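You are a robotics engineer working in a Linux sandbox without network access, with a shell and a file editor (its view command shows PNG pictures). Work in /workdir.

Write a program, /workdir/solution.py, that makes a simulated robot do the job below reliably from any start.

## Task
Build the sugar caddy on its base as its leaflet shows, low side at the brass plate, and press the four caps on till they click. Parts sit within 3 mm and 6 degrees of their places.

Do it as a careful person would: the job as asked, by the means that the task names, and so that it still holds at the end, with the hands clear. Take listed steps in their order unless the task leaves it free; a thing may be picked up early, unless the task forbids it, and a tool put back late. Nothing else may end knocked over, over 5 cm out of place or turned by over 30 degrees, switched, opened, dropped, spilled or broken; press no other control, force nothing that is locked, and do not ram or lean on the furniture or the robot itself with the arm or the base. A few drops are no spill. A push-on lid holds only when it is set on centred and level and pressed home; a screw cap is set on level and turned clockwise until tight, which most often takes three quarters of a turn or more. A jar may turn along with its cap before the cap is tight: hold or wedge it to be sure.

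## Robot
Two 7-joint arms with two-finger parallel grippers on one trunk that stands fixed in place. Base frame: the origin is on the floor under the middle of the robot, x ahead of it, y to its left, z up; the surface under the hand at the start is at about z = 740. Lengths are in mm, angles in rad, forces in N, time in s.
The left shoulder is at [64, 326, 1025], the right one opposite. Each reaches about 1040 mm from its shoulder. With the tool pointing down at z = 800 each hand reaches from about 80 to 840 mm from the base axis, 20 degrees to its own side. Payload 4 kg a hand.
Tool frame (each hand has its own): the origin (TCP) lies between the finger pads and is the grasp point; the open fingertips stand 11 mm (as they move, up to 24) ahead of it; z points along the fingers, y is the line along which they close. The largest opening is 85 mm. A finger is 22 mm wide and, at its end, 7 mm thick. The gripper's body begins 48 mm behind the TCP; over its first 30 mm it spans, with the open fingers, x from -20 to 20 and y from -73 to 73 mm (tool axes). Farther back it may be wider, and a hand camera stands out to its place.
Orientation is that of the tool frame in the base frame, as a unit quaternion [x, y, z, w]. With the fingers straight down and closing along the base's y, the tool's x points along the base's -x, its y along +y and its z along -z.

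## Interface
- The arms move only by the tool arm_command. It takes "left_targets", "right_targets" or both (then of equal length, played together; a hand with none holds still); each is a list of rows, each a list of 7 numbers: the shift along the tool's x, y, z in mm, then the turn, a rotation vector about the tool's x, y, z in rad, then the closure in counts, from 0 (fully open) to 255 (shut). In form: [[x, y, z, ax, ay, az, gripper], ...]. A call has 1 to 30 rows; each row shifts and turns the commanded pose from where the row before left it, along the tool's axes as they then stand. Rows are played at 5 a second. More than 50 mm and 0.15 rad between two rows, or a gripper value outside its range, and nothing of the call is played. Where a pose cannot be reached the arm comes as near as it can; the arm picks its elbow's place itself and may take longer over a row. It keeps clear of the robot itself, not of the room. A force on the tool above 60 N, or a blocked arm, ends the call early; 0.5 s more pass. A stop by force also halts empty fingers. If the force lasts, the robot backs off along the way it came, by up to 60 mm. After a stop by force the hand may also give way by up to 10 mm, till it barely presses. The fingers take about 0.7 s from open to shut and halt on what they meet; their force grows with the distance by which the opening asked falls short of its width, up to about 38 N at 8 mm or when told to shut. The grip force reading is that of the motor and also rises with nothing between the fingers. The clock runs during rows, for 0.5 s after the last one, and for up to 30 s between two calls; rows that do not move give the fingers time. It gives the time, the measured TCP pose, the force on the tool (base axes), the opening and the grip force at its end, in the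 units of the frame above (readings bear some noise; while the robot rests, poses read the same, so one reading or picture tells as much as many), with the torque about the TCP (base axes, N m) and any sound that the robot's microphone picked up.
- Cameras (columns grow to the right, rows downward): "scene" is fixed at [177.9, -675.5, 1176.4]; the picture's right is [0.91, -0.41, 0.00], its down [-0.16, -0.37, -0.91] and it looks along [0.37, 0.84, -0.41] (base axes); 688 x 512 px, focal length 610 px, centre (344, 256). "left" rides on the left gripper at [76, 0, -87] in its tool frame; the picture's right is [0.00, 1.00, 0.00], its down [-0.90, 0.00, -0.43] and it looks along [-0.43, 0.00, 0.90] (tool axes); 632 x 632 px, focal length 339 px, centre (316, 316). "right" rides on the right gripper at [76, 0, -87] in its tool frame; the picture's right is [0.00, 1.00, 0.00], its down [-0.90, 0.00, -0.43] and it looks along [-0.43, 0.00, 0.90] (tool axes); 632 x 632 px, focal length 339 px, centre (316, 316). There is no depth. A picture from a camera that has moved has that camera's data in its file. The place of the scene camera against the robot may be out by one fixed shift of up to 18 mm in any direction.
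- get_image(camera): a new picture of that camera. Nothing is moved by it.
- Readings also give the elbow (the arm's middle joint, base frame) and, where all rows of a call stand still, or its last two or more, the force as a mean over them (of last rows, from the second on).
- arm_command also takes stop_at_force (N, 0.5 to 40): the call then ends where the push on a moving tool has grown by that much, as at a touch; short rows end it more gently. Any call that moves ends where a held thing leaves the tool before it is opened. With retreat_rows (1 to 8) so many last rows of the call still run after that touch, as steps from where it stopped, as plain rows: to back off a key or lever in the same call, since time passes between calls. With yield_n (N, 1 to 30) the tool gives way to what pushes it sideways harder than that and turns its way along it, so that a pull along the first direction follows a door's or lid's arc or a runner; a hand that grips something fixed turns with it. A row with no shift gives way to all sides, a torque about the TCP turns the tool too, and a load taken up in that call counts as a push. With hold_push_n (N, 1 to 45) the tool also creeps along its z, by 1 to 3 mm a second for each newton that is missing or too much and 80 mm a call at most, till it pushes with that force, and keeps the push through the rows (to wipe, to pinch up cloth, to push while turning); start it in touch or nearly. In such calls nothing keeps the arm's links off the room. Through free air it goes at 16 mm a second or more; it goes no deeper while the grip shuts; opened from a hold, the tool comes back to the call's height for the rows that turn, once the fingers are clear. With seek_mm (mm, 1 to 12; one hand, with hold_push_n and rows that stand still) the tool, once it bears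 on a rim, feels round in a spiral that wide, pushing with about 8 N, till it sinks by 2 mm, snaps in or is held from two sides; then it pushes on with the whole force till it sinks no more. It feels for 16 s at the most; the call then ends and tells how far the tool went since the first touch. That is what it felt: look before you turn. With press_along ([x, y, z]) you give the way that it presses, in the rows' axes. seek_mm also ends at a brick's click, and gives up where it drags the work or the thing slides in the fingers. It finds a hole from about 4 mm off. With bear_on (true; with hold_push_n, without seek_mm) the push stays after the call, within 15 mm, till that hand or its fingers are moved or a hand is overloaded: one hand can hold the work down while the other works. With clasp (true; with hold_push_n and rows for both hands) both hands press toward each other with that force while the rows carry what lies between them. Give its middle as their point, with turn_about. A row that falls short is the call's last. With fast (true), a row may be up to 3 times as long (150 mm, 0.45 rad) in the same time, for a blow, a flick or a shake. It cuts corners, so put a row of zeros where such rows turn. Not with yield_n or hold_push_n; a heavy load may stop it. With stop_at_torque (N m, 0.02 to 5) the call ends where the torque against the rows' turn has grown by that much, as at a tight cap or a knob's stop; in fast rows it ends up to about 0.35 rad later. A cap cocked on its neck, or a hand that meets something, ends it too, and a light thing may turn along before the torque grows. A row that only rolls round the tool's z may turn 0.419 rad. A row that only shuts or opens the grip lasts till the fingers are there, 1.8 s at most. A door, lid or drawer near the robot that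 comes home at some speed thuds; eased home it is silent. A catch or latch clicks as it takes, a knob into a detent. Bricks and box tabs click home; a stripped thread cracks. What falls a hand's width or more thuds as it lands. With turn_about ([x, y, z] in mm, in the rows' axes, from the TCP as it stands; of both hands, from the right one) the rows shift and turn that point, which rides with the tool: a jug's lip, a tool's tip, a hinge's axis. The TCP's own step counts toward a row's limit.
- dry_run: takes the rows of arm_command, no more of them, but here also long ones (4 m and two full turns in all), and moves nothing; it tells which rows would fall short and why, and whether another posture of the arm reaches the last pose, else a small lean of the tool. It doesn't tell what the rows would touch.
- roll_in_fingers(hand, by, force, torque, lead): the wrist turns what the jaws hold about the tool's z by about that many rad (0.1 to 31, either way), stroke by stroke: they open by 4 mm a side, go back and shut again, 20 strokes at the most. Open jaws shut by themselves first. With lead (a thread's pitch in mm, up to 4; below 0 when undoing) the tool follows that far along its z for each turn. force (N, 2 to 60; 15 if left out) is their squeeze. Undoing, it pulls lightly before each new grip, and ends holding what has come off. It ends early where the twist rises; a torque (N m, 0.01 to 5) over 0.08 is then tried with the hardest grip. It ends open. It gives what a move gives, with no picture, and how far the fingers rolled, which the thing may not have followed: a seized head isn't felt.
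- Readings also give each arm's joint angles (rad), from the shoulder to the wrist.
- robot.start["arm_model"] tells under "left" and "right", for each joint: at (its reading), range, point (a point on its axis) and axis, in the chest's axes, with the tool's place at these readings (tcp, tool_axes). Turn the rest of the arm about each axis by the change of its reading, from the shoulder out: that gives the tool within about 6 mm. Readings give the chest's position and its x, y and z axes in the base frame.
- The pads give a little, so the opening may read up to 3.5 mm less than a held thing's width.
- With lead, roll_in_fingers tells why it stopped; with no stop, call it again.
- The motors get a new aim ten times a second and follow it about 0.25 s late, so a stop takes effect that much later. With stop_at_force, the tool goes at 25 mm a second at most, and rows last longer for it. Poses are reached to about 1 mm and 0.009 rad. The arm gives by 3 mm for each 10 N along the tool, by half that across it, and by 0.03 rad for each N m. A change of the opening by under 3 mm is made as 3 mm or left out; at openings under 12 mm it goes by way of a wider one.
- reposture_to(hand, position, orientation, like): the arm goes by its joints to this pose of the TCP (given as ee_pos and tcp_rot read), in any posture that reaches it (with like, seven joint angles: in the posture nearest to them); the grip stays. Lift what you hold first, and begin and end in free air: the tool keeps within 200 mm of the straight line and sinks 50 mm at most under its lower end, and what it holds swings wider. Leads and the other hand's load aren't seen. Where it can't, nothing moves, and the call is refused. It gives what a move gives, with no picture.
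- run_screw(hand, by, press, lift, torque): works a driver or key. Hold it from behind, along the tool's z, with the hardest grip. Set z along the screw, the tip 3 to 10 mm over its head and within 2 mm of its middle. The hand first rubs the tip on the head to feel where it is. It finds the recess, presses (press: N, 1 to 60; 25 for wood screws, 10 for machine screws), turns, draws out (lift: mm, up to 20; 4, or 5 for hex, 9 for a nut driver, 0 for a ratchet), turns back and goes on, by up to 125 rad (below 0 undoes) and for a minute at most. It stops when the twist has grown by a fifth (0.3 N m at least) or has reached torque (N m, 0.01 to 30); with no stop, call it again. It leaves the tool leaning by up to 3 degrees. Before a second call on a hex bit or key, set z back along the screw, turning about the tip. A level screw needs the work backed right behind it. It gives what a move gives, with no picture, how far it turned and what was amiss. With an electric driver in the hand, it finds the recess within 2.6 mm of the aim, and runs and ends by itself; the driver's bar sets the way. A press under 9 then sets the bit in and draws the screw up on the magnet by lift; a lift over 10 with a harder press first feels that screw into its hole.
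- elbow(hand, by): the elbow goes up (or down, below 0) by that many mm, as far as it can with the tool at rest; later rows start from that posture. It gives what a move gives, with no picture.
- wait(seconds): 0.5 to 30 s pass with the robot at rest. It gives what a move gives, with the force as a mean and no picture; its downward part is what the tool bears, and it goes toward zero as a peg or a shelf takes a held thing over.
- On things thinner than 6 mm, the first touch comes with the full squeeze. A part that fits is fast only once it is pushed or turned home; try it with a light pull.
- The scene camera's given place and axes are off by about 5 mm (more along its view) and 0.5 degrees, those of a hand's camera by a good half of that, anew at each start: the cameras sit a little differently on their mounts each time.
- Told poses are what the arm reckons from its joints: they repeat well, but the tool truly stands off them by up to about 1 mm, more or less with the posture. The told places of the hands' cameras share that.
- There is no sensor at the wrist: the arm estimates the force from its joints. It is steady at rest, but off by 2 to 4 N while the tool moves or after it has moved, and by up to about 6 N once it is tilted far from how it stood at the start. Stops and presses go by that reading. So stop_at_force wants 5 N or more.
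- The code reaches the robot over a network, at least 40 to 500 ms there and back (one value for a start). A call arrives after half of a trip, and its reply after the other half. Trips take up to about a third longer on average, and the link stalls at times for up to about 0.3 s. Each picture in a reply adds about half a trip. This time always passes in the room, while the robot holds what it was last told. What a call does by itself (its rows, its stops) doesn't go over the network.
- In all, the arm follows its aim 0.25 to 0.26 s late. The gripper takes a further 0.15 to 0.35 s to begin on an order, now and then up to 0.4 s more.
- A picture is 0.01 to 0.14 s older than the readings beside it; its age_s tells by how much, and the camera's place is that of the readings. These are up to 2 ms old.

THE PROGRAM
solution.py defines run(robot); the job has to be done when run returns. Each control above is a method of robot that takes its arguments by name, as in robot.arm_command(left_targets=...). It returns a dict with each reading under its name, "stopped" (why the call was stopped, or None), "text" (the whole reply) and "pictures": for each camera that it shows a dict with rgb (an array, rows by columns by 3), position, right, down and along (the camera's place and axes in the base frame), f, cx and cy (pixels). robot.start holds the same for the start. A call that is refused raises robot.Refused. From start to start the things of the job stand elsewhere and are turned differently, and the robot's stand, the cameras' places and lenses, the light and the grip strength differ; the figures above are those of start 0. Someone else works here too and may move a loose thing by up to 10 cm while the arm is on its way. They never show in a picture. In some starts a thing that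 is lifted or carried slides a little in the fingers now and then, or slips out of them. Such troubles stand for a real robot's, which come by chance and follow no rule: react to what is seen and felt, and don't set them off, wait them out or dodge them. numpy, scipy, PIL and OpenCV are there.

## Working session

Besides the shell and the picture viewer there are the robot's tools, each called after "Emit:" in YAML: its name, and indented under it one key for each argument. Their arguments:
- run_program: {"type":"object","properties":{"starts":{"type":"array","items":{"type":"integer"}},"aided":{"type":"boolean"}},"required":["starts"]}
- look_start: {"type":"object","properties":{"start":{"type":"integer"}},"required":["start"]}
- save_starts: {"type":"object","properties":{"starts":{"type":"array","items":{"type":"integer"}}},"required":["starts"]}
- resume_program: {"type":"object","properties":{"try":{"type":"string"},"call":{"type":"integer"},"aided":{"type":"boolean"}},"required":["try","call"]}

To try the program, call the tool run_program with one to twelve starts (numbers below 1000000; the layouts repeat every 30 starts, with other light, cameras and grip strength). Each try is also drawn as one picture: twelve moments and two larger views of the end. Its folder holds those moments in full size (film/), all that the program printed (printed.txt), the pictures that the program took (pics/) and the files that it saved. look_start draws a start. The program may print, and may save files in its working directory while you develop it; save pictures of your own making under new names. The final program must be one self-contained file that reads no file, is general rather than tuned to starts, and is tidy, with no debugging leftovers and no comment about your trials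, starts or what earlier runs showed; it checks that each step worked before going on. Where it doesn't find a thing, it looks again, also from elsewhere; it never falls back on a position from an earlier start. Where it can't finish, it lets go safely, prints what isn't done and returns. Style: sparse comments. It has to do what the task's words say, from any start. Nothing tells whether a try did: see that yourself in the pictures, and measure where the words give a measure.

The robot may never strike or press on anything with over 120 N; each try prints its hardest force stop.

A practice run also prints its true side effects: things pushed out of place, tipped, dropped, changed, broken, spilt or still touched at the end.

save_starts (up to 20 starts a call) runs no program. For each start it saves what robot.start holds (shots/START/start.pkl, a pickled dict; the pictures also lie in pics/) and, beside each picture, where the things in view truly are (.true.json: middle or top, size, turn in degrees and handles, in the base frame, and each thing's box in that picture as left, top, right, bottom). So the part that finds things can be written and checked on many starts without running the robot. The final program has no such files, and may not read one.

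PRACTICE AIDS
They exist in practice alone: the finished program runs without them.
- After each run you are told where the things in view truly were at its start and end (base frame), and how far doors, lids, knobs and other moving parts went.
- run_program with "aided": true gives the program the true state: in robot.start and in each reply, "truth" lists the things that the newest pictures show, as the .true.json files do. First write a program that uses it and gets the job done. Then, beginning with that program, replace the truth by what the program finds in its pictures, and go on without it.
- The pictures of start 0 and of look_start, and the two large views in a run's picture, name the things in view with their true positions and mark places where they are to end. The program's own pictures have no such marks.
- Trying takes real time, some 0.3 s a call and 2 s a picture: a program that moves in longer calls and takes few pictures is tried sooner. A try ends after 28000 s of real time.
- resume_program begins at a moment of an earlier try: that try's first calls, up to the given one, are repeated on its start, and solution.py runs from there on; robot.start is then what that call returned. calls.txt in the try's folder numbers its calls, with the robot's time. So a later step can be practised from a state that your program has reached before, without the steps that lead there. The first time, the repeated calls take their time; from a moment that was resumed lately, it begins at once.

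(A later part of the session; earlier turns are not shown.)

```bash
cd /workdir; cat src/dev_extra.py tools/dev.py tools/resume.py tools/fits.py; cat /tmp/xlib.py /tmp/x5.py; ls runs
```

```text
# ---- dev hooks
import pickle, traceback, time
_LOG, _V, _TRUTH = [], [], [None]
_NAMES = {'caddy base': 'base', 'low front board': 'front board', 'tall back board': 'back board', 'sloped end board': 'end board', 'brass post cap': 'cap'}
def _fmt(a):
    if isinstance(a, (np.ndarray, list)) and len(a) and not isinstance(a[0], str):
        a = np.array(a, float)
        if len(a) >= 6: return "[" + " ".join("%.2f" % v for v in a[:3]) + " | " + " ".join("%.1f" % (1000 * v) for v in a[3:6]) + "".join(" %.2f" % v for v in a[6:]) + "]"
        return "[" + " ".join("%.2f" % v for v in a) + "]"
    return "%.2f" % a if isinstance(a, (float, np.floating)) else str(a)
_CALLS = [0]
def note(*a):
    with open("log.txt", "a") as f: f.write("p%d c%d " % (len(_V) - 1, _CALLS[0]) + " ".join(_fmt(v) for v in a) + "\n")
_look, _fit, _run = Hand.look, fit_edges, run
def _look2(self):
    v = _look(self); v.n = len(_V); _V.append(dict(told=v.told, tool=v.tool, f=v.f, centre=v.centre, side=self.side, opening=self.opening, read=self.T.copy(), lens=self.lens.copy(), truth=_TRUTH[0], load=self.load and (self.load.name, self.load.T.copy())))
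    cv2.imwrite("v%03d.png" % v.n, v.rgb[:, :, ::-1])
    if self.load and _TRUTH[0]:
        s = self.load.shape; c = apply(self.load.T, (s.low + s.high) / 2)
        ts = [t for t in _TRUTH[0] if _NAMES.get(t["name"], t["name"]) == self.load.name]
        if ts:
            t = min(ts, key=lambda t: norm(t["centre"] - c))
            if norm(t["centre"] - c) < 60: note("true-believed", (t["centre"] - c) @ v.tool[:3, :3], "tilt", t["tilt"], "believed %.1f" % np.degrees(np.arccos(min(1, self.load.T[2, 2]))))
    return v
Hand.look = _look2
def fit_edges(views, bodies, scene, pivot, sigma, search=True):
    before = [b.T.copy() for b in bodies]
    r = _fit(views, bodies, scene, pivot, sigma, search)
    if len(views) == 1:
        _LOG.append(dict(n=views[0].n, T=views[0].T.copy(), before=before, bodies=[(b.name, b.T.copy()) for b in bodies], scene=[(b.name, b.T.copy()) for b in scene if b not in bodies], pivot=pivot.copy(), sigma=sigma, search=search, support=r.support, count=r.count, move=r.move))
    return r
class _Proxy:
    def __init__(self, robot): self._r, self.start, self.Refused = robot, robot.start, robot.Refused
    def __getattr__(self, name):
        def call(**k):
            _CALLS[0] += 1
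            r = getattr(self._r, name)(**k)
            if name == "get_image": _TRUTH[0] = r.get("truth")
            if name == "dry_run" and "every row is in reach" not in r["text"]: note("dry", r["text"][:160].replace("\n", " "))
            if name != "dry_run" and (r.get("heard") or r.get("stopped")): note("EVENT", r.get("t"), r.get("heard"), str(r.get("stopped"))[:110], r.get("left_opening"), r.get("right_opening"))
            return r
        return call
def run(robot):
    t0 = time.process_time()
    try:
        _run(_Proxy(robot))
    except Exception:
        print(traceback.format_exc()[-900:])
    finally:
        note("cpu", time.process_time() - t0)
        pickle.dump((_V, _LOG), open("fits.pkl", "wb"))
import glob,sys,pickle,json,time
sys.path.insert(0,'/workdir/tools')
from mont import mont
for _f in sorted(glob.glob('/workdir/src/[0-8]*.py')): exec(compile(open(_f).read(),_f,'exec'))
np.set_printoptions(precision=3,suppress=True,linewidth=170)
def cam_T(P):
    T=np.eye(4); T[:3,:3]=Rotation.from_matrix(np.array([P['right'],P['down'],P['along']]).T).as_matrix(); T[:3,3]=P['position']; return T
def tool_T(d,h):
    T=np.eye(4); T[:3,:3]=Rotation.from_quat(d[h+'_tcp_rot']).as_matrix(); T[:3,3]=d[h+'_ee_pos']; return T
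def load(f):
    P,d=pickle.load(open(f,'rb')); b=np.zeros((632,632),bool); b[365:]=True
    v=View(P,cam_T(P),b); v.d=d; return v
def draw(v,bodies,scene=(),sc=2,crop=None,gam=0.7,pad=25):
    im=cv2.resize(np.ascontiguousarray((255*(v.rgb[:,:,::-1]/255.)**gam).astype(np.uint8)),None,fx=sc,fy=sc,interpolation=cv2.INTER_CUBIC)
    X,uv,n=v.edges(bodies,scene)
    for p in (uv+0.5)*sc-0.5: cv2.circle(im,(int(round(p[0])),int(round(p[1]))),0 if sc<2.5 else 1,(0,255,0),-1)
    if crop is True and len(uv):
        a=np.maximum(uv.min(0)-pad,0)*sc; b=(uv.max(0)+pad)*sc; im=im[int(a[1]):int(b[1]),int(a[0]):int(b[0])]
    elif crop: im=im[int(crop[1]*sc):int(crop[3]*sc),int(crop[0]*sc):int(crop[2]*sc)]
    return np.ascontiguousarray(im)
def resid(v,bodies,scene=()):
    X,uv,n=v.edges(bodies,scene); slope,light=v.profiles(uv,n,3)
    a,b,c=slope[:,:-2],slope[:,1:-1],slope[:,2:]
    at=np.arange(-5,6)*.5+0.25*(c-a)/np.maximum(2*b-a-c,1e-6)
    w=edge_weight(b,light[:,1:-1])*((b>a)&(b>=c)); k=(w*b/(1+(at/2)**2)).argmax(1); i=np.arange(len(X))
    return X,uv,n,at[i,k],w[i,k]*uncrowded(uv,n)
class FakeRobot:
    class Refused(Exception): pass
    def __init__(s,n): s.start=pickle.load(open(f'/workdir/shots/{n%30}/start.pkl','rb'))
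def truth(n):
    T={}
    for c in ('scene','left','right'):
        for t in json.load(open(f'/workdir/shots/{n%30}/pics/000_{c}.true.json'))['things']: T[(t['name'],tuple(t['centre']))]=t
    return list(T.values())
NAMES={'caddy base':'base','low front board':'front board','tall back board':'back board','sloped end board':'end board','brass post cap':'cap'}
def true_bodies(n):
    out=[]
    for t in truth(n):
        k=NAMES.get(t['name'],t['name'])
        if k in SHAPES: out.append(Body(k,SHAPES[k],shift(*t['centre'][:2],t['foot_top_z'][k=='base'],np.radians(t['yaw']))))
    return out
def survey(run,n):
    r=FakeRobot(n); H={s:Hand(r,s) for s in('left','right')}; V=[]
    for tag,side,P,T,op in pickle.load(open(f'/workdir/runs/{run}_start{n}/survey.pkl','rb')):
        H[side].opening=op; v=H[side].view(P); v.tag,v.side,v.read_T=tag,side,T; V.append(v)
    return V
def note(*a): print(*a)
def runlog(d):
    d=glob.glob('/workdir/runs/'+d+'*')[0]; V,L=pickle.load(open(d+'/fits.pkl','rb')); return d,V,L
def runview(d,V,n,T=None):
    v=V[n]; h=Hand(FakeRobot(1),v['side']); h.opening=v['opening']
    P=dict(rgb=cv2.imread(d+'/v%03d.png'%n)[:,:,::-1].copy(),f=v['f'],cx=v['centre'][0]+.5,cy=v['centre'][1]+.5,position=v['told'][:3,3],right=v['told'][:3,0],down=v['told'][:3,1],along=v['told'][:3,2])
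    if T is not None: h.lens=inv(v['told'])@T
    return h.view(P)
def mk(l): return [Body(n,SHAPES[n],T.copy()) for n,T in l]
# usage: resume.py RUN PICTURE [extra.py]: builds a solution.py that goes on from the state after that picture
import subprocess,base64,zlib
exec(open('/workdir/tools/dev.py').read())
d,V,L=runlog(sys.argv[1]); n=int(sys.argv[2]); st=int(d.split('start')[-1])
l=[l for l in L if l['n']<=n and l['bodies'][0][0]=='base' and len(l['scene'])>1][-1]
lens={s:[v['lens'] for v in V[:n+1] if v['side']==s][-1] for s in('left','right')}
r=FakeRobot(st).start
state=dict(caddy=[(a,T.tolist()) for a,T in l['bodies']],rest=[(a,T.tolist()) for a,T in l['scene']],lens={k:v.tolist() for k,v in lens.items()},
           arm_model={s:{'point':np.array(r['arm_model'][s]['point']).tolist()} for s in lens},chest=list(map(float,r['chest position'])))
subprocess.run(['/workdir/tools/build.sh'])
code='''
_STATE = %r
def _resumed(self, attempt):
    bodies = [Body(n, SHAPES[n], np.array(T)) for n, T in _STATE["caddy"]]
    self.base, self.built = bodies[0], bodies[1:]
    rest = [Body(n, SHAPES[n], np.array(T)) for n, T in _STATE["rest"]]
    self.racks = [b for b in rest if b.name == "rack"]; self.loose = [b for b in rest if b.name != "rack"]
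    self.rack_x = max(r.T[0, 3] for r in self.racks)
    for h in self.hands:
        h.lens = np.array(_STATE["lens"][h.side]); h.closure = int(np.clip(255 - 3 * h.opening, 0, 255))
    for b in self.built:
        ps = [s for s in STEPS if s[0] == b.name][0][1]
        b.place = min(ps, key=lambda p: norm((self.base.T @ p)[:3, 3] - b.T[:3, 3]))
    _hook(self)
def _hook(job): pass
Job.find_kit = _resumed
_init = Job.__init__
def _init2(self, robot):
    robot.start["arm_model"] = _STATE["arm_model"]; robot.start["chest position"] = _STATE["chest"]
    _init(self, robot)
Job.__init__ = _init2
_B = inv(np.array(_STATE["caddy"][0][1]))
_DONE = [(n, (_B @ np.array(T))[:3, 3]) for n, T in _STATE["caddy"][1:]]
_ALL = STEPS
_job_steps = [(n, [p for p in ps if not any(m == n and norm(q - p[:3, 3]) < 8 for m, q in _DONE)], e) for n, ps, e in STEPS]
_r2 = _run
def _run(robot):
    global STEPS
    class _S(list):
        first = True
        def __iter__(s):
            if s.first:
                s.first = False
                return iter(_job_steps)
            return iter(_ALL)
    STEPS = _S(_ALL)
    _r2(robot)
''' % state
if len(sys.argv)>3: code+=open(sys.argv[3]).read()
open('/workdir/solution.py','a').write(code)
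# usage: fits.py run scale cols n1 n2 ...   draws the fits made in these pictures
exec(open('/workdir/tools/dev.py').read())
d,V,L=runlog(sys.argv[1]); sc=float(sys.argv[2]); ims=[]
for a in sys.argv[4:]:
    n=int(a.split(':')[0]); F=[l for l in L if l['n']==n]; v=runview(d,V,n,F[-1]['T'] if F else None)
    im=cv2.resize(np.ascontiguousarray((255*(v.rgb[:,:,::-1]/255.)**.7).astype(np.uint8)),None,fx=sc,fy=sc,interpolation=cv2.INTER_CUBIC if sc>1 else cv2.INTER_AREA)
    done=[]
    for l in F[::-1]:
        B=[b for b in mk(l['bodies']) if not any(b.name==o.name and norm(b.T[:3,3]-o.T[:3,3])<15 for o in done)]; done+=B
        if not B or a.endswith(':'): continue
        X,uv,nn=v.edges(B,mk(l['scene'])+[b for b in mk(l['bodies']) if not any(norm(b.T[:3,3]-o.T[:3,3])<1e-6 for o in B)])
        for p in (uv+.5)*sc-.5: cv2.circle(im,(int(round(p[0])),int(round(p[1]))),0 if sc<2.5 else 1,(0,255,0) if len(l['bodies'])>1 or B[0].name=='base' else (255,255,0),-1)
    if ':' in a and a.split(':')[1]:
        c=[int(int(x)*sc) for x in a.split(':')[1].split(',')]; im=np.ascontiguousarray(im[c[1]:c[3],c[0]:c[2]])
    else: im=np.ascontiguousarray(im[:int(540*sc)])
    cv2.putText(im,'%d '%n+' '.join('%.2f'%l['support'] for l in F[:6]),(4,14),0,.5,(0,0,255),1); ims.append(im)
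cv2.imwrite('/workdir/view/a.png',mont(ims,int(sys.argv[3])))
def _tr(job,tag,hand,xy=(519,-98)):
    hand.look()
    print(tag,'| truth',[(t['name'][:7],[int(v) for v in t['centre']],t['tilt'],int(t['yaw'])) for t in _TRUTH[0] if norm(np.array(t['centre'][:2])-xy)<25])
def _st(tag,hand,r):
    print(tag,r['t'],hand.T[:3,3].round(1),hand.force,hand.opening,r.get('heard'),(r['stopped'] or '')[:60])
def _tr(job,tag,hand,xy=(519,-98)):
    hand.look()
    print(tag,'| truth',[(t['name'][:7],[int(v) for v in t['centre']],t['tilt'],int(t['yaw'])) for t in _TRUTH[0] if norm(np.array(t['centre'][:2])-xy)<25])
def _st(tag,hand,r):
    print(tag,r['t'],hand.T[:3,3].round(1),hand.force,hand.opening,r.get('heard'),(r['stopped'] or '')[:60])
def _hook(job):
    caps=[b for b in job.loose if b.name=='cap']; P=_ALL[-1][1]
    cap=min(caps,key=lambda b:norm(b.T[:2,3]-(320,-162)))
    job.choose=lambda name,places: job.plans([cap],places,job.base.T)[0]
    job.build('cap',[[p for p in P if p[0,3]<0 and p[1,3]<0][0]],8)
    B,A=job.hands; c=apply(cap.T,(0,0,32)); yaw=yaw_of(job.base.T)
    A.grip(44); assert job.travel(A,tool_pose(c+(0,0,50),yaw)); A.line(tool_pose(c+(0,0,12),yaw),step=6); A.grip(0)
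    TB=tool_pose(apply(job.base.T,(-118+62,-78,46)),yaw+PI,-0.4)@shift(x=11,z=-24)
    B.grip(0); assert job.drive(B,shift(0,200,100)@TB); assert job.drive(B,shift(0,40,50)@TB)
    assert B.reaches(between(B.T,TB)); _st('B',B,B.line(shift(z=8)@TB,step=8)); print(TB[:3,3])
    _st('B touch',B,B.line(shift(z=-4)@TB,step=2.5,stop_at_force=6))
    for i in range(12):
        r=B.line(shift(z=-4)@B.T)
        if B.force[2]>38: break
    _st('B',B,r); assert B.force[2]>30
    _tr(job,'held',A)
    for i in range(12):
        r=A.line(shift(z=2.5)@A.T); _st('pull '+str(r['left_force']),A,r)
        if i%3==2: _tr(job,'   ',A)
        if r['stopped']: break
    raise SystemExit
002_start1
004_start1
005_start1
006_start0
007_start1
008_start0
008_start16
008_start3
008_start7
009_start4
010_start4
011_start4
012_start4
013_start4
014_start4
015_start10
015_start3
015_start5
016_start5
017_start5
018_start5
019_start5
020_start5
021_start5
```

```bash
cd /workdir; for r in 016 017 018 019 020 021; do echo "== $r"; cut -c1-170 runs/${r}_start5/printed.txt | head -48; done
```

```text
== 016
(234, -170) [-118.  -78.   52.] [[519.0, -99.0, 819.0], [241.0, -252.0, 747.0], [320.0, -161.0, 747.0]]
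(320, -162) [-118.   78.   84.] [[519.0, -99.0, 819.0], [241.0, -252.0, 747.0], [364.0, -84.0, 851.0]]
Traceback (most recent call last):
  File "solution.py", line 1428, in run
    _run(_Proxy(robot))
    ~~~~^^^^^^^^^^^^^^^
  File "solution.py", line 1470, in _run
    _r2(robot)
    ~~~^^^^^^^
  File "solution.py", line 1373, in run
    job.persist(job.find_kit, 4)
    ~~~~~~~~~~~^^^^^^^^^^^^^^^^^
  File "solution.py", line 1351, in persist
    return step(attempt)
  File "solution.py", line 1447, in _resumed
    _hook(self)
    ~~~~~^^^^^^
  File "solution.py", line 1480, in _hook
    raise RuntimeError('end')
RuntimeError: end

== 017
float | truth [('short p', [519, -98, 784], 0, 84), ('brass p', [519, -98, 851], 0, -138)]
push [519.1 -98.8 883.9] [ 0.7 -2.6  1.9] [0.31, -0.09, 0.02] 0.0 None 
push [519.3 -98.5 882.1] [ 1.3 -3.   7.1] [0.3, 0.0, 0.06] 0.0 None 
push [519.5 -98.  882. ] [ 0.4 -4.4 13.2] [0.36, 0.0, 0.08] 0.0 None 
push [519.8 -98.  881.9] [-0.5 -4.4 19.7] [0.33, 0.03, 0.08] 0.0 None 
push [520.6 -97.8 881.8] [-1.8 -5.5 25.4] [0.34, 0.14, 0.08] 0.0 None 
push [520.9 -97.3 881.8] [-2.  -6.1 30.5] [0.3, 0.15, 0.1] 0.0 None 
push [521.4 -97.2 881.8] [-4.1 -6.8 38.6] [0.28, 0.18, 0.09] 0.0 None 
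push [522.2 -96.9 881.9] [-4.8 -7.4 43.6] [0.25, 0.26, 0.06] 0.0 None 
push [522.7 -96.9 881.9] [-5.9 -8.2 51.6] [0.26, 0.32, 0.1] 0.0 None 
pushed | truth [('short p', [520, -98, 784], 2, 84), ('brass p', [523, -96, 851], 2, -138)]
let go | truth [('short p', [519, -98, 784], 0, 84), ('brass p', [519, -98, 851], 0, -138)]
twist [518.2 -98.5 861.5] [-0.1 -3.8  0.9] [0.41, -0.01, 0.1] 29.2 None 
twist [518.3 -98.6 861.5] [ 1.  -1.1  2.7] [0.02, 0.14, 0.17] 29.2 None 
twist [518.2 -98.5 861.5] [ 0.6 -2.   2.1] [0.18, 0.1, 0.15] 29.2 None 
twist [518.2 -98.5 861.4] [ 1.7 -1.5  3. ] [0.13, 0.23, 0.12] 29.2 None 
twisted | truth [('short p', [519, -98, 784], 0, 83), ('brass p', [519, -98, 851], 0, -159)]
pull [518.9 -98.6 862.2] [ 1.2 -0.6 -1.1] [-0.12, 0.11, 0.09] 29.2 None 
pull [518.8 -98.9 864.4] [ 0.7 -0.4 -2.7] [-0.02, -0.02, 0.1] 29.2 None 
pull [518.6 -98.9 865.8] [ 1.2 -0.2 -2.8] [-0.05, 0.08, 0.08] 29.2 None 
pull [518.7 -98.8 868.6] [ 1.1 -1.  -3.2] [0.12, 0.11, 0.08] 29.2 None 
pull [518.9 -98.8 870.7] [ 0.2 -1.2 -2.6] [0.1, 0.0, 0.02] 29.2 None 
pulled | truth [('short p', [519, -98, 793], 0, 86), ('brass p', [519, -98, 860], 0, -146)]
== 018
set | truth [('short p', [519, -99, 784], 0, 84), ('brass p', [519, -99, 820], 0, -138)]
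touch 954.2 [518.7 -99.4 852. ] [1.2 0.3 2.9] 0.0 None stopped in row 5 (right hand): the force on the tool changed
p 955.2 [519.7 -99.1 851.7] [-0.6  0.2  7.2] 0.0 None 
p 956.1 [519.6 -99.2 851.5] [-1.1 -0.6 12.8] 0.0 None 
p 957.1 [519.8 -98.8 851.4] [-2.  -1.2 17.3] 0.0 None 
p 958.0 [520.1 -98.6 851.4] [-3.5 -2.  22.3] 0.0 None 
p 959.0 [520.3 -98.1 851.3] [-4.5 -2.4 25.8] 0.0 None 
p 959.9 [520.4 -98.1 851.2] [-5.6 -2.3 30.9] 0.0 None 
p 960.9 [520.7 -98.  851.1] [-6.2 -3.7 36.1] 0.0 snap 
clicked | truth [('short p', [520, -98, 784], 1, 84), ('brass p', [521, -97, 820], 1, -138)]
wait 965.1 [520.3 -98.2 850.6] [-6.4 -3.6 35.8] 0.0 None 
waited | truth [('short p', [520, -98, 784], 1, 84), ('brass p', [521, -97, 820], 1, -138)]
up 966.5 [520.6 -98.3 850.8] [-5.3 -2.5 29.3] 0.0 None 
    | truth [('short p', [520, -98, 784], 1, 84), ('brass p', [521, -97, 820], 1, -138)]
up 968.0 [520.1 -98.8 851. ] [-3.4 -1.3 20.7] 0.0 None 
    | truth [('short p', [520, -98, 784], 1, 84), ('brass p', [521, -97, 820], 1, -138)]
up 969.4 [519.9 -98.7 851.1] [-1.8 -0.6 12. ] 0.0 None 
    | truth [('short p', [520, -98, 784], 1, 84), ('brass p', [520, -97, 820], 1, -138)]
up 970.7 [519.2 -99.  852.9] [-0.8 -1.2  5.2] 0.0 None 
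    | truth [('short p', [519, -98, 784], 0, 84), ('brass p', [520, -98, 822], 0, -138)]
up 972.1 [519.5 -99.4 859.1] [-2.  -2.1  7.8] 0.0 None 
    | truth [('short p', [520, -98, 784], 1, 84), ('brass p', [521, -98, 828], 1, -138)]
up 973.5 [518.6 -99.5 864.2] [-3.4 -3.   7.3] 0.0 None 
    | truth [('short p', [520, -98, 784], 1, 84), ('brass p', [520, -98, 833], 1, -138)]
up 974.9 [519.  -99.3 869.2] [-1.6 -2.1  5.7] 0.0 None 
    | truth [('short p', [520, -98, 784], 1, 84), ('brass p', [521, -98, 838], 1, -138)]
up 976.2 [518.9 -99.3 874.1] [-1.4 -0.8  6.2] 0.0 None 
    | truth [('short p', [520, -98, 784], 1, 84), ('brass p', [521, -98, 843], 1, -138)]
up 977.6 [519.4 -99.3 879.3] [-0.4 -2.3  6.6] 0.0 None 
    | truth [('short p', [520, -98, 784], 1, 84), ('brass p', [521, -98, 848], 1, -138)]
up 978.9 [518.9 -99.2 882.2] [-0.9 -2.5  5.7] 0.0 None 
    | truth [('short p', [520, -98, 784], 1, 84), ('brass p', [521, -98, 851], 1, -138)]
up 980.4 [518.8 -99.8 885.7] [-0.1 -2.2  1.5] 0.0 None 
    | truth [('short p', [519, -98, 784], 0, 84), ('brass p', [519, -98, 851], 0, -138)]
up 981.7 [519.  -99.7 890.4] [ 0.  -3.4  1.6] 0.0 None 
    | truth [('short p', [519, -98, 784], 0, 84), ('brass p', [519, -98, 851], 0, -138)]
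up 983.0 [ 518.7 -100.   896.2] [-1.9 -2.1 -0.4] 0.0 None 
    | truth [('short p', [519, -98, 784], 0, 84), ('brass p', [519, -98, 851], 0, -138)]
up 984.4 [518.8 -98.7 900.7] [-0.2 -1.8 -1.1] 0.0 None 
    | truth [('short p', [519, -98, 784], 0, 84), ('brass p', [519, -98, 851], 0, -138)]
== 019
tilt0+1 [-0.36, 0.15, 0.09] 980.2 [ 518.4 -101.8  857.1] [ 0.6 -2.8  3.4] 29.2 None 
tilt0+1 [-0.59, 0.1, 0.15] 981.2 [ 517.8 -102.8  856.7] [ 0.1 -4.2  1.7] 29.2 None 
tilt0+1 [-0.26, 0.1, 0.19] 982.2 [ 517.9 -104.   856.1] [-0.5 -7.4  2.5] 29.6 None 
tilt0+1 [-0.43, -0.26, 0.19] 983.2 [ 517.9 -103.4  855.4] [-1.6 -6.   0.9] 29.6 None 
tilted | truth [('short p', [519, -99, 784], 2, 84), ('brass p', [518, -101, 852], 2, -140)]
tilt0-1 [0.65, -0.1, 0.01] 986.1 [518.2 -97.1 857.4] [0.  1.1 0.1] 28.8 None 
tilt0-1 [0.66, -0.03, 0.04] 987.2 [518.3 -96.2 857.9] [1.3 4.  0.6] 29.2 None 
tilt0-1 [0.7, 0.07, -0.03] 988.1 [518.2 -95.6 858.2] [1.4 3.7 1.1] 29.2 None 
tilt0-1 [0.66, -0.05, 0.06] 989.0 [518.6 -95.4 857.8] [-0.3  3.1  1.4] 29.6 None 
tilted | truth [('short p', [519, -98, 785], 2, 84), ('brass p', [519, -96, 852], 2, -141)]
tilt1+1 [0.01, -0.15, 0.05] 992.7 [517.8 -98.8 857.1] [-2.7  0.5  2.7] 28.8 None 
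tilt1+1 [-0.04, -0.04, 0.12] 993.6 [517.9 -98.5 857.2] [-2.2  0.1  1.5] 28.8 None 
tilt1+1 [0.31, 0.2, 0.11] 994.7 [517.4 -98.4 856.7] [-0.4 -1.4  2.5] 28.8 None 
tilt1+1 [0.33, 0.3, 0.12] 996.3 [517.3 -98.7 856.9] [-0.3 -2.3  1.4] 28.8 None 
tilted | truth [('short p', [519, -99, 785], 0, 84), ('brass p', [519, -98, 852], 0, -141)]
lifted | truth [('short p', [519, -98, 789], 0, 84), ('brass p', [519, -98, 857], 0, -141)]
== 020
True
0.20358225706027785 False
B 1008.3 [481.  104.2 895.9] [-1.2 10.   6.1] 0.0 None 
[524.1593004  -35.24513275 833.38091509]
B touch 1011.5 [482.5 102.7 896.3] [ 1.2  0.3 -0.2] 0.0 None stopped in row 3 (left hand): the force on the tool changed 
B 1012.5 [482.2 103.  893.8] [ 0.3 -0.5  3.9] 0.0 None 
B 1013.4 [482.8 103.  891.2] [2.4 1.3 5.6] 0.0 None 
B 1014.4 [483.1 103.  888.3] [2.2 2.2 9. ] 0.0 None 
B 1015.3 [481.3 103.  880.3] [0.4 0.1 0. ] 0.0 None 
B 1016.3 [481.6 103.1 876.1] [ 1.2 -0.2 -0.4] 0.0 None 
B 1017.2 [481.6 102.7 872.3] [1.3 0.4 1.4] 0.0 None 
B 1018.2 [481.6 102.8 868.3] [ 0.6 -0.3  0. ] 0.0 None 
B 1019.2 [481.8 102.5 864.1] [ 1.2 -1.4  0.9] 0.0 None 
B 1020.2 [481.8 102.7 860.2] [ 1.1 -2.5  0.6] 0.0 None 
B 1021.1 [481.7 102.7 856. ] [-0.4 -0.1  1.2] 0.0 None 
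B 1022.1 [482.  102.2 852.5] [ 0.7 -0.6  0.3] 0.0 None 
B 1023.1 [481.8 102.5 848.3] [-0.3 -0.1  1.1] 0.0 None 
held | truth [('short p', [519, -101, 785], 4, 84), ('brass p', [519, -105, 852], 4, -140)]
pull [-0.2, 0.1, 1.0] 1024.4 [ 520.  -112.2  859.1] [ 1.5  0.  -1. ] 28.8 None 
pull [-0.3, 0.0, 1.1] 1025.4 [ 520.1 -112.1  861.9] [ 1.9  0.1 -1.3] 28.8 None 
pull [-0.2, 0.0, 0.9] 1026.3 [ 520.  -112.1  864.9] [ 1.7 -0.7 -2.4] 28.8 None 
    | truth [('short p', [519, -101, 792], 4, 84), ('brass p', [519, -105, 859], 4, -140)]
pull [-0.1, 0.0, 1.2] 1027.6 [ 519.2 -105.9  867.8] [ 0.8 -1.3 -1.8] 28.8 None 
pull [-0.3, -0.1, 1.0] 1028.5 [ 519.7 -105.9  870.6] [ 1.4 -0.9 -2.1] 28.8 None 
pull [-0.1, 0.0, 1.0] 1029.5 [ 520.  -105.9  872.9] [ 0.8 -0.9 -1.6] 28.8 None 
    | truth [('short p', [520, -101, 799], 4, 84), ('brass p', [520, -106, 866], 4, -141)]
pull [-0.3, 0.2, 1.0] 1030.8 [ 519.7 -106.   874.7] [ 0.6 -0.8 -2.5] 28.8 None 
pull [-0.2, 0.1, 0.9] 1031.7 [ 519.5 -106.   877.3] [ 0.2 -2.6 -1.8] 28.8 None 
pull [-0.1, 0.0, 1.1] 1032.7 [ 519.8 -106.2  879.2] [-0.2 -2.5 -1.2] 28.8 None 
    | truth [('short p', [520, -102, 806], 3, 84), ('brass p', [520, -106, 874], 4, -141)]
pull [-0.2, -0.1, 0.9] 1034.0 [ 519.7 -106.3  882.2] [ 1.9 -2.9 -2.4] 28.8 None 
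pull [-0.3, -0.2, 1.1] 1035.0 [ 519.9 -106.6  885.3] [ 2.  -1.9 -2.7] 28.8 None 
pull [-0.3, 0.1, 1.0] 1036.0 [ 519.6 -106.3  887.3] [ 2.5 -3.3 -2.8] 28.8 None 
    | truth [('short p', [520, -102, 814], 4, 84), ('brass p', [519, -106, 881], 4, -141)]
pull [-0.3, 0.0, 1.0] 1037.3 [ 520.  -106.1  889.5] [ 1.1 -3.4 -2.2] 28.8 None 
pull [-0.3, -0.1, 1.1] 1038.3 [ 519.5 -106.   892.2] [ 3.1 -2.7 -3.3] 28.8 None 
pulled | truth [('short p', [520, -102, 819], 3, 84), ('brass p', [520, -106, 886], 4, -141)]
== 021
B 987.7 [526.  -18.  833.3] [0.2 1.4 3.2] 0.0 None 
[525.86413269 -18.07286734 824.78260962]
B touch 989.3 [526.9 -18.2 833.6] [-0.6  1.7  1.3] 0.0 None stopped in row 4 (left hand): the force on the tool changed 
B 996.0 [528.3 -18.7 832.6] [-6.2  7.5 41.3] 0.0 None 
held | truth [('short p', [519, -98, 784], 1, 84), ('brass p', [518, -98, 851], 1, -138)]
pull [-6.3, 7.5, 41.7] 997.3 [518.3 -98.7 857.5] [ 5.  -0.7 -2.4] 29.2 None 
pull [-6.5, 7.7, 41.6] 998.3 [518.1 -98.7 857.7] [ 6.1 -0.1 -6.3] 29.2 None 
pull [-6.0, 7.9, 42.2] 999.2 [518.1 -98.7 858. ] [  7.1   0.7 -11.8] 28.8 None 
    | truth [('short p', [519, -99, 785], 1, 84), ('brass p', [518, -98, 852], 1, -138)]
pull [-4.6, 7.3, 41.0] 1000.6 [517.6 -98.8 857.9] [  6.5   0.6 -15.1] 28.8 None 
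pull [-4.7, 7.2, 40.7] 1001.5 [517.2 -98.9 858.1] [  7.4   1.1 -18.4] 28.8 None 
pull [-4.7, 6.5, 40.2] 1002.5 [516.6 -98.9 859.3] [  8.2   0.9 -21.3] 28.8 None 
    | truth [('short p', [518, -99, 785], 1, 83), ('brass p', [517, -98, 852], 1, -139)]
pull [-3.8, 6.5, 40.2] 1003.9 [516.3 -98.9 862.2] [  8.8   0.3 -21.6] 29.2 None 
pull [0.1, 5.0, 38.9] 1005.1 [516.6 -98.4 878.1] [ 0.   0.  -0.6] 29.2 pop 
pull [0.2, 4.7, 38.5] 1006.1 [517.8 -98.3 879.9] [0.6 0.  0.4] 29.2 None 
    | truth [('short p', [520, -99, 784], 1, 85), ('brass p', [518, -97, 867], 2, -140)]
pull [0.3, 4.8, 38.3] 1007.5 [517.6 -98.6 882.8] [-0.9 -1.5 -0.1] 29.2 None 
pull [0.2, 4.5, 38.2] 1008.6 [516.7 -98.2 884.9] [-1.1 -1.3 -0.2] 29.2 None 
pull [0.4, 4.7, 38.3] 1009.7 [516.7 -98.4 887.3] [-1.3 -1.9  0.4] 29.2 None 
    | truth [('short p', [520, -99, 784], 1, 85), ('brass p', [517, -97, 874], 2, -140)]
```

```bash
cd /workdir; for r in 015_start3 015_start5; do echo == $r; grep -n -B4 -A3 "held thing" runs/$r/log.txt | cut -c1-200; tail -1 runs/$r/log.txt; done; tail -1 runs/015_start10/log.txt; ls runs/015_start3 | head -20; head -c 1500 runs/015_start3/calls.txt; ls -la --time-style=full-iso runs | tail -14
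```

```text
== 015_start3
34-p12 c54 ===== short post left 0.21 [479.06 -153.79 740.00] [-118.00 -78.00 -12.00] -0.00
35-p13 c58 see 0.97 195 [1.29 -0.68 -0.52 | 0.2 0.6 -17.3]
36-p14 c60 see 0.97 186 [-0.11 -0.30 -0.79 | 0.2 -0.5 -1.7]
37-p14 c63 gripped short post 28.00 [0.00 0.90 -0.90] [0.40 -0.56 0.10 | 0.5 7.2 3.4]
38:p14 c66 EVENT 121.70 None stopped in row 4 (left hand): the held thing left the tool; the commanded pose is now the measured one 0.00 85.20
39-p14 c66 SETBACK the short post slipped out of the fingers
40-p20 c90 base again 0.97
41-p20 c90 found tall post 0.95 [355.29 -57.81 739.52] 104.81
p32 c138 cpu 37.56
== 015_start5
491-p166 c668 ===== cap left 0.01 [240.88 -252.41 740.00] [118.00 78.00 84.00] -0.00
492-p167 c672 see 0.96 60 [-0.53 0.30 0.26 | 0.0 -0.0 -0.0]
493-p168 c674 see 0.96 60 [-0.21 0.04 -0.01 | -0.0 -0.0 -0.0]
494-p168 c677 gripped cap 29.20 [-0.80 1.50 0.70] [-0.17 -0.32 -0.45 | 5.2 3.0 2.7]
495:p168 c680 EVENT 1039.50 thud stopped in row 9 (left hand): the held thing left the tool; the commanded pose is now the measured one 0.00 42.40
496-p168 c680 SETBACK the cap slipped out of the fingers
497-p174 c704 base again 0.92
498-p174 c704 found cap 0.96 [240.30 -306.73 739.97] -0.00
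p188 c781 cpu 45.00
p155 c642 cpu 39.41
calls.txt
film
film.png
fits.pkl
log.txt
pics
printed.txt
solution.py
v000.png
v001.png
v002.png
v003.png
v004.png
v005.png
v006.png
v007.png
v008.png
v009.png
v010.png
v011.png
1 1.1 s arm_command
2 1.7 s dry_run
3 8.4 s arm_command
4 8.9 s dry_run
5 15.8 s arm_command
6 18.0 s arm_command
7 18.5 s get_image
8 19.2 s dry_run
9 21.9 s arm_command
10 22.3 s get_image
11 23.1 s dry_run
12 25.8 s arm_command
13 26.3 s get_image
14 27.9 s arm_command
15 28.3 s dry_run
16 32.8 s arm_command
17 33.2 s dry_run
18 36.0 s arm_command
19 36.4 s get_image
20 37.1 s dry_run
21 39.9 s arm_command
22 40.4 s get_image
23 41.2 s dry_run
24 43.9 s arm_command
25 44.3 s get_image
26 45.7 s dry_run
27 46.2 s dry_run
28 46.7 s dry_run
29 47.1 s dry_run
30 47.5 s dry_run
31 48.0 s dry_run
32 48.4 s dry_run
33 50.9 s arm_command
34 51.4 s get_image
35 52.1 s dry_run
36 55.9 s arm_command
37 56.3 s get_image
38 57.0 s dry_run
39 60.7 s arm_command
40 61.1 s get_image
41 62.2 s dry_run
42 66.9 s arm_command
43 67.4 s dry_run
44 71.5 s arm_command
45 72.0 s get_image
46 72.8 s dry_run
47 76.5 s arm_command
48 77.0 s get_image
49 77.7 s dry_run
50 81.5 s arm_command
51 81.9 s get_image
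52 92.6 s dry_run
53 98.5 s arm_command
54 98.9 s get_image
55 101.3 s arm_command
56 101.7 s dry_run
57 108.6 s arm_command
58 109.1 s get_image
59 111.1 s arm_command
60 111.5 s get_image
61 113.2 s arm_command
62 115.8 s arm_command
63 117.8 s arm_command
64 119.5 s arm_command
65 120.1 s dry_run
66 121.7 s arm_command
67 123.7 s arm_command
68 125.4 s arm_command
69 127.4 s arm_command
70 127.9 s dry_run
71 134.4 s arm_command
72 134.9 s get_image
73 135.6 s dry_run
74 138.3 s arm_command
7drwxr-xr-x  4 agent agent 4096 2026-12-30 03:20:18.559003843 +0000 010_start4
drwxr-xr-x  4 agent agent 4096 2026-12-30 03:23:33.015010950 +0000 011_start4
drwxr-xr-x  4 agent agent 4096 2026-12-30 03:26:59.295018489 +0000 012_start4
drwxr-xr-x  4 agent agent 4096 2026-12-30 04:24:25.043144428 +0000 013_start4
drwxr-xr-x  4 agent agent 4096 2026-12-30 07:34:35.847561484 +0000 014_start4
drwxr-xr-x  4 agent agent 4096 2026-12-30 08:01:52.359621297 +0000 015_start10
drwxr-xr-x  4 agent agent 4096 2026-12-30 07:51:03.123597568 +0000 015_start3
drwxr-xr-x  4 agent agent 4096 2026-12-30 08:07:32.967633746 +0000 015_start5
drwxr-xr-x  4 agent agent 4096 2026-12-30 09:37:29.683830992 +0000 016_start5
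drwxr-xr-x  4 agent agent 4096 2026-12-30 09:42:07.571841149 +0000 017_start5
drwxr-xr-x  4 agent agent 4096 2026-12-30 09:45:08.803847772 +0000 018_start5
drwxr-xr-x  4 agent agent 4096 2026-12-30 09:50:07.731858698 +0000 019_start5
drwxr-xr-x  4 agent agent 4096 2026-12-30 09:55:53.523871336 +0000 020_start5
drwxr-xr-x  4 agent agent 4096 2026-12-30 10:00:18.911881036 +0000 021_start5
```

```bash
cd /workdir; cat /tmp/t15.py; echo; cat /tmp/t14.py; grep -n "=====\|true-bel\|down\|gripped" runs/015_start5/log.txt | cut -c1-150 | sed -n 30,150p
```

```text
exec(open('/tmp/t14.py').read().split("if __name__")[0])
for run in sys.argv[1:]:
    last=None; row=''
    for n,name,view,l,t in items(run):
        s=SHAPES[name]; e=(t['centre']-view.tool[:3,3])@shift(yaw=heading_of(view.tool))[:3,:3]
        if abs(tilt_of(view.tool)-tilt_of(view.tool if last is None or n-last[1]>2 else last[2]))>0.05 : continue
        if last is None or n-last[1]>2: print(row); row='%d %-14s'%(n,name); e0=e
        row+=' (%.0f %.0f %d)'%(*(e-e0)[[0,2]],t['tilt']); last=(name,n,view.tool)
    print(row)

exec(open('/workdir/tools/dev.py').read())
def items(run):
    d,V,L=runlog(run)
    for n,v in enumerate(V):
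        if not v['load'] or not v['truth']: continue
        name=v['load'][0]
        F=[l for l in L if l['n']==n and l['bodies'][0][0]==name and len(l['bodies'])==1 and norm(l['pivot'][:3,3]-v['tool'][:3,3])<1e-6]
        if not F: continue
        l=F[0]; s=SHAPES[name]; c=apply(l['before'][0],(s.low+s.high)/2)
        ts=[t for t in v['truth'] if NAMES.get(t['name'],t['name'])==name]
        if not ts: continue
        t=min(ts,key=lambda t:norm(t['centre']-c))
        if norm(t['centre']-c)>25: continue
        yield n,name,runview(d,V,n,l['T']),l,t
if __name__=='__main__':
  for run in sys.argv[1:]:
    last=None
    for n,name,view,l,t in items(run):
        s=SHAPES[name]; out=[]
        for sig in (None,(1.0,0.3,4,0.002,0.004,0.002),(0.3,0.3,4,0.002,0.002,0.002)):
            b=Body(name,s,l['before'][0].copy()); sup=0
            if sig:
                piv=shift(*view.tool[:3,3],heading_of(view.tool))
                sup=fit_edges([view],[b],mk(l['scene']),piv,sig).support
            e=(t['centre']-apply(b.T,(s.low+s.high)/2))@shift(yaw=heading_of(view.tool))[:3,:3]
            out.append('%5.1f %5.1f %.2f'%(e[0],e[2],sup))
        key=(name,[round(float(x.split()[1])/2) for x in out])
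        if key!=last: print(n,'%-14s'%name,t['tilt'],'|'.join(out))
        last=key
125:p48 c192 true-believed [0.73 0.09 -1.10] tilt 0 believed 0.2
128:p49 c194 true-believed [0.94 -0.40 0.01] tilt 0 believed 0.2
132:p50 c196 true-believed [0.78 0.17 -0.81] tilt 0 believed 0.2
136:p51 c198 true-believed [0.93 -0.27 -0.77] tilt 0 believed 0.2
140:p52 c200 true-believed [0.55 0.12 -0.43] tilt 0 believed 0.3
144:p52 c201 down 0.25 [0.70 1.00 2.50] None
147:p53 c206 ===== front board left 1.10 [404.38 411.84 751.09] [0.00 -78.00 0.00] 0.40
150:p55 c215 gripped front board 8.80 [0.80 -2.70 1.40] [-0.52 0.23 -0.61 | -5.1 0.7 2.0]
151:p56 c222 true-believed [1.42 -0.51 -0.70] tilt 0 believed 0.1
154:p57 c225 true-believed [1.45 -1.02 -1.76] tilt 0 believed 0.1
157:p58 c227 true-believed [-0.09 -0.63 0.11] tilt 0 believed 0.1
161:p59 c229 true-believed [0.35 -0.45 -0.13] tilt 0 believed 0.1
165:p60 c231 true-believed [0.29 -0.20 0.14] tilt 0 believed 0.1
169:p60 c232 down -0.04 [0.90 1.10 1.10] None
172:p61 c237 ===== back board left 1.09 [404.48 315.84 751.06] [0.00 78.00 0.00] 0.22
175:p63 c246 gripped back board 9.20 [1.80 0.30 0.90] [0.11 -0.32 -0.04 | -3.7 -1.6 -3.7]
176:p64 c252 true-believed [0.89 -0.92 -0.72] tilt 0 believed 0.2
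179:p65 c255 true-believed [1.20 0.13 -0.89] tilt 0 believed 0.2
182:p66 c257 true-believed [0.02 -0.27 0.49] tilt 0 believed 0.2
186:p67 c259 true-believed [0.02 -0.45 0.35] tilt 0 believed 0.2
190:p68 c261 true-believed [0.33 -1.07 0.41] tilt 0 believed 0.1
194:p68 c263 down -0.28 [0.70 -1.10 -0.90] None
197:p69 c268 ===== end board right 1.91 [460.09 -168.54 751.85] [118.00 0.00 0.00] 0.22
200:p71 c280 gripped end board 8.80 [-0.10 0.80 0.30] [-0.59 -0.59 -0.53 | 0.4 2.4 -4.9]
201:p72 c286 true-believed [-0.48 -0.85 -0.39] tilt 0 believed 0.3
204:p73 c289 true-believed [-0.55 -0.74 -1.71] tilt 0 believed 0.2
207:p74 c291 true-believed [-0.25 -0.37 -2.06] tilt 0 believed 0.2
211:p75 c293 true-believed [-0.11 -0.73 -2.28] tilt 0 believed 0.2
215:p76 c295 true-believed [-0.29 -0.51 -2.17] tilt 0 believed 0.2
219:p76 c297 down -0.51 [-1.10 -2.20 2.80] None
222:p77 c302 ===== end board right 1.50 [460.16 -264.54 751.98] [-118.00 0.00 0.00] 0.22
225:p79 c311 gripped end board 8.80 [0.20 -1.60 2.70] [0.91 0.48 0.18 | -1.6 4.4 -3.8]
226:p80 c317 true-believed [-0.52 0.70 -0.60] tilt 0 believed 0.1
229:p81 c320 true-believed [-0.08 0.63 -0.09] tilt 0 believed 0.3
232:p82 c322 true-believed [0.30 0.67 0.60] tilt 0 believed 0.3
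236:p83 c324 true-believed [-0.17 0.52 0.11] tilt 0 believed 0.1
240:p84 c326 true-believed [0.29 0.40 0.69] tilt 0 believed 0.1
244:p84 c328 down -0.29 [-2.10 -0.90 3.90] None
247:p85 c333 ===== long divider left 1.88 [404.53 267.84 751.04] [0.00 26.00 0.00] 0.22
250:p87 c344 gripped long divider 8.80 [0.80 0.80 2.00] [-0.49 0.46 -0.13 | -8.1 -1.6 -0.4]
251:p88 c350 true-believed [0.89 -0.39 1.63] tilt 0 believed 0.5
254:p89 c353 true-believed [-0.22 -0.20 1.92] tilt 0 believed 0.1
257:p90 c355 true-believed [-0.13 0.22 2.55] tilt 0 believed 0.1
261:p91 c357 true-believed [-0.46 -0.29 1.99] tilt 0 believed 0.1
265:p91 c358 down 1.57 [0.60 -1.30 2.00] None
268:p92 c363 ===== long divider left 1.29 [404.43 363.84 751.08] [0.00 -26.00 0.00] 0.22
271:p94 c372 gripped long divider 8.80 [0.00 -0.50 2.60] [-0.04 -0.14 0.01 | -0.6 0.4 5.7]
272:p95 c378 true-believed [0.51 0.08 -1.24] tilt 0 believed 0.4
275:p96 c381 true-believed [-0.70 0.07 -0.50] tilt 0 believed 0.1
278:p97 c383 true-believed [-0.89 0.08 1.25] tilt 0 believed 0.1
282:p98 c385 true-believed [-0.09 -0.07 0.57] tilt 0 believed 0.1
286:p99 c387 true-believed [0.36 0.41 1.65] tilt 0 believed 0.1
290:p99 c389 down 0.12 [-0.30 -0.50 4.10] None
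293:p100 c394 ===== sloped divider right 0.88 [460.20 -312.54 752.04] [-39.30 0.00 0.00] 0.22
296:p102 c405 gripped sloped divider 8.80 [2.10 -3.40 4.20] [-0.30 -0.09 -0.54 | 1.6 -3.5 1.9]
297:p103 c411 true-believed [0.35 1.18 0.25] tilt 0 believed 0.0
300:p104 c414 true-believed [-0.08 0.67 2.30] tilt 0 believed 0.1
303:p105 c416 true-believed [0.19 0.99 2.02] tilt 1 believed 0.5
307:p106 c418 true-believed [0.11 0.83 3.00] tilt 1 believed 0.6
312:p106 c420 down 3.01 [-1.00 -1.20 2.70] stopped in row 4 (right hand): the force on the tool changed by as much as was asked; the commanded pose no
313:p107 c421 true-believed [-0.21 0.45 5.08] tilt 0 believed 0.2
314:p108 c424 true-believed [-0.28 0.54 4.44] tilt 0 believed 0.3
318:p109 c426 true-believed [0.64 0.59 4.93] tilt 0 believed 0.3
323:p109 c428 down 3.47 [1.60 -0.80 1.50] stopped in row 4 (right hand): the force on the tool changed by as much as was asked; the commanded pose now
324:p110 c429 true-believed [0.01 0.67 4.89] tilt 0 believed 0.3
325:p111 c432 true-believed [1.03 0.96 4.97] tilt 0 believed 0.3
329:p112 c434 true-believed [1.30 1.02 4.68] tilt 0 believed 0.3
333:p113 c436 true-believed [0.24 0.75 4.74] tilt 0 believed 0.3
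338:p113 c438 down 3.62 [4.10 -1.90 2.70] stopped in row 4 (right hand): the force on the tool changed by as much as was asked; the commanded pose now
339:p114 c439 true-believed [0.99 0.42 4.93] tilt 0 believed 0.6
341:p115 c445 true-believed [0.41 -0.25 4.16] tilt 12 believed 12.1
342:p116 c448 true-believed [0.09 0.17 10.16] tilt 12 believed 12.7
343:p117 c451 true-believed [-0.33 -0.16 10.63] tilt 12 believed 12.6
349:p121 c470 true-believed [0.74 1.08 10.50] tilt 0 believed 0.8
352:p122 c473 true-believed [-0.27 0.73 10.04] tilt 0 believed 0.4
355:p123 c475 true-believed [1.34 0.65 9.50] tilt 0 believed 0.4
360:p123 c476 down 34.08 [2.20 -1.60 1.20] stopped in row 23 (right hand): the force on the tool changed by as much as was asked; the commanded pose n
361:p124 c477 true-believed [0.32 0.40 9.54] tilt 0 believed 0.4
362:p125 c480 true-believed [0.64 0.97 10.25] tilt 0 believed 0.6
366:p126 c482 true-believed [0.83 0.77 9.90] tilt 0 believed 0.6
370:p127 c484 true-believed [0.84 0.70 9.94] tilt 0 believed 0.6
375:p127 c485 down 67.70 [-2.10 -1.40 0.60] stopped in row 9 (right hand): the force on the tool changed by as much as was asked; the commanded pose n
376:p128 c486 true-believed [1.72 0.57 9.48] tilt 1 believed 0.6
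377:p129 c489 true-believed [1.54 0.61 9.81] tilt 1 believed 0.5
381:p130 c491 true-believed [1.38 0.69 9.82] tilt 1 believed 0.6
386:p130 c492 down 44.91 [-0.60 -0.20 2.20] stopped in row 18 (right hand): the force on the tool changed by as much as was asked; the commanded pose 
387:p131 c493 true-believed [5.97 1.05 8.28] tilt 18 believed 0.5
390:p131 c498 SETBACK the sloped divider cannot be put down
397:p137 c526 ===== sloped divider right 0.87 [460.13 -216.54 751.91] [-39.30 0.00 0.00] 0.22
400:p139 c537 gripped sloped divider 8.80 [-0.50 -1.90 3.10] [-0.68 0.36 0.00 | -4.1 -1.6 -1.1]
401:p140 c543 true-believed [0.63 0.61 -0.38] tilt 1 believed 0.9
404:p141 c546 true-believed [0.46 0.79 -0.10] tilt 0 believed 0.4
407:p142 c548 true-believed [-0.12 0.39 -0.70] tilt 0 believed 0.3
411:p143 c550 true-believed [0.09 1.48 0.04] tilt 0 believed 0.3
415:p144 c552 true-believed [0.12 1.42 -0.16] tilt 0 believed 0.3
419:p144 c554 down -1.05 [0.50 -1.50 0.60] None
422:p145 c559 ===== sloped divider right 0.84 [459.76 -312.27 752.04] [39.30 0.00 0.00] 0.22
425:p147 c568 gripped sloped divider 8.80 [0.30 -0.70 2.90] [-0.02 -0.24 -0.25 | 2.9 -5.5 3.4]
426:p148 c574 true-believed [0.36 1.14 0.32] tilt 0 believed 0.5
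429:p149 c577 true-believed [0.09 1.51 -0.60] tilt 0 believed 0.3
432:p150 c579 true-believed [0.52 1.13 -1.15] tilt 0 believed 0.3
436:p150 c581 down -0.77 [0.90 -1.40 1.10] None
439:p151 c586 ===== cap right 0.10 [319.94 -162.02 740.00] [-118.00 -78.00 52.00] -0.00
442:p153 c595 gripped cap 29.20 [0.50 0.80 1.50] [-0.23 0.05 -0.01 | -0.0 0.0 -0.0]
443:p154 c601 true-believed [-0.26 -0.87 -0.59] tilt 0 believed 0.1
446:p155 c604 true-believed [0.39 -0.58 -1.75] tilt 0 believed 0.5
449:p156 c606 true-believed [-0.25 -1.16 -1.44] tilt 0 believed 0.1
453:p157 c608 true-believed [0.58 -0.17 -0.67] tilt 0 believed 0.1
457:p157 c609 down 0.32 [-0.80 -1.00 4.40] None
463:p158 c626 ===== cap left 0.01 [234.30 -170.23 740.00] [-118.00 78.00 84.00] -0.00
466:p160 c637 gripped cap 30.00 [1.70 0.10 1.00] [-0.45 0.03 -0.18 | -2.0 4.0 -2.0]
467:p161 c643 true-believed [-0.22 -0.42 -0.23] tilt 1 believed 0.4
470:p162 c646 true-believed [0.17 -0.48 -1.17] tilt 0 believed 0.4
473:p163 c648 true-believed [-0.83 -0.17 -0.79] tilt 1 believed 0.3
477:p164 c650 true-believed [-0.50 0.03 -0.50] tilt 1 believed 0.3
481:p165 c652 true-believed [0.08 -0.29 -0.56] tilt 1 believed 0.3
485:p165 c653 down 0.87 [0.30 0.00 3.30] None
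491:p166 c668 ===== cap left 0.01 [240.88 -252.41 740.00] [118.00 78.00 84.00] -0.00
494:p168 c677 gripped cap 29.20 [-0.80 1.50 0.70] [-0.17 -0.32 -0.45 | 5.2 3.0 2.7]
500:p174 c704 ===== cap left 0.01 [307.52 -143.19 740.00] [118.00 78.00 84.00] -0.00
503:p176 c715 gripped cap 29.20 [0.30 1.90 1.20] [0.14 -0.38 0.56 | -10.0 -0.0 8.0]
```

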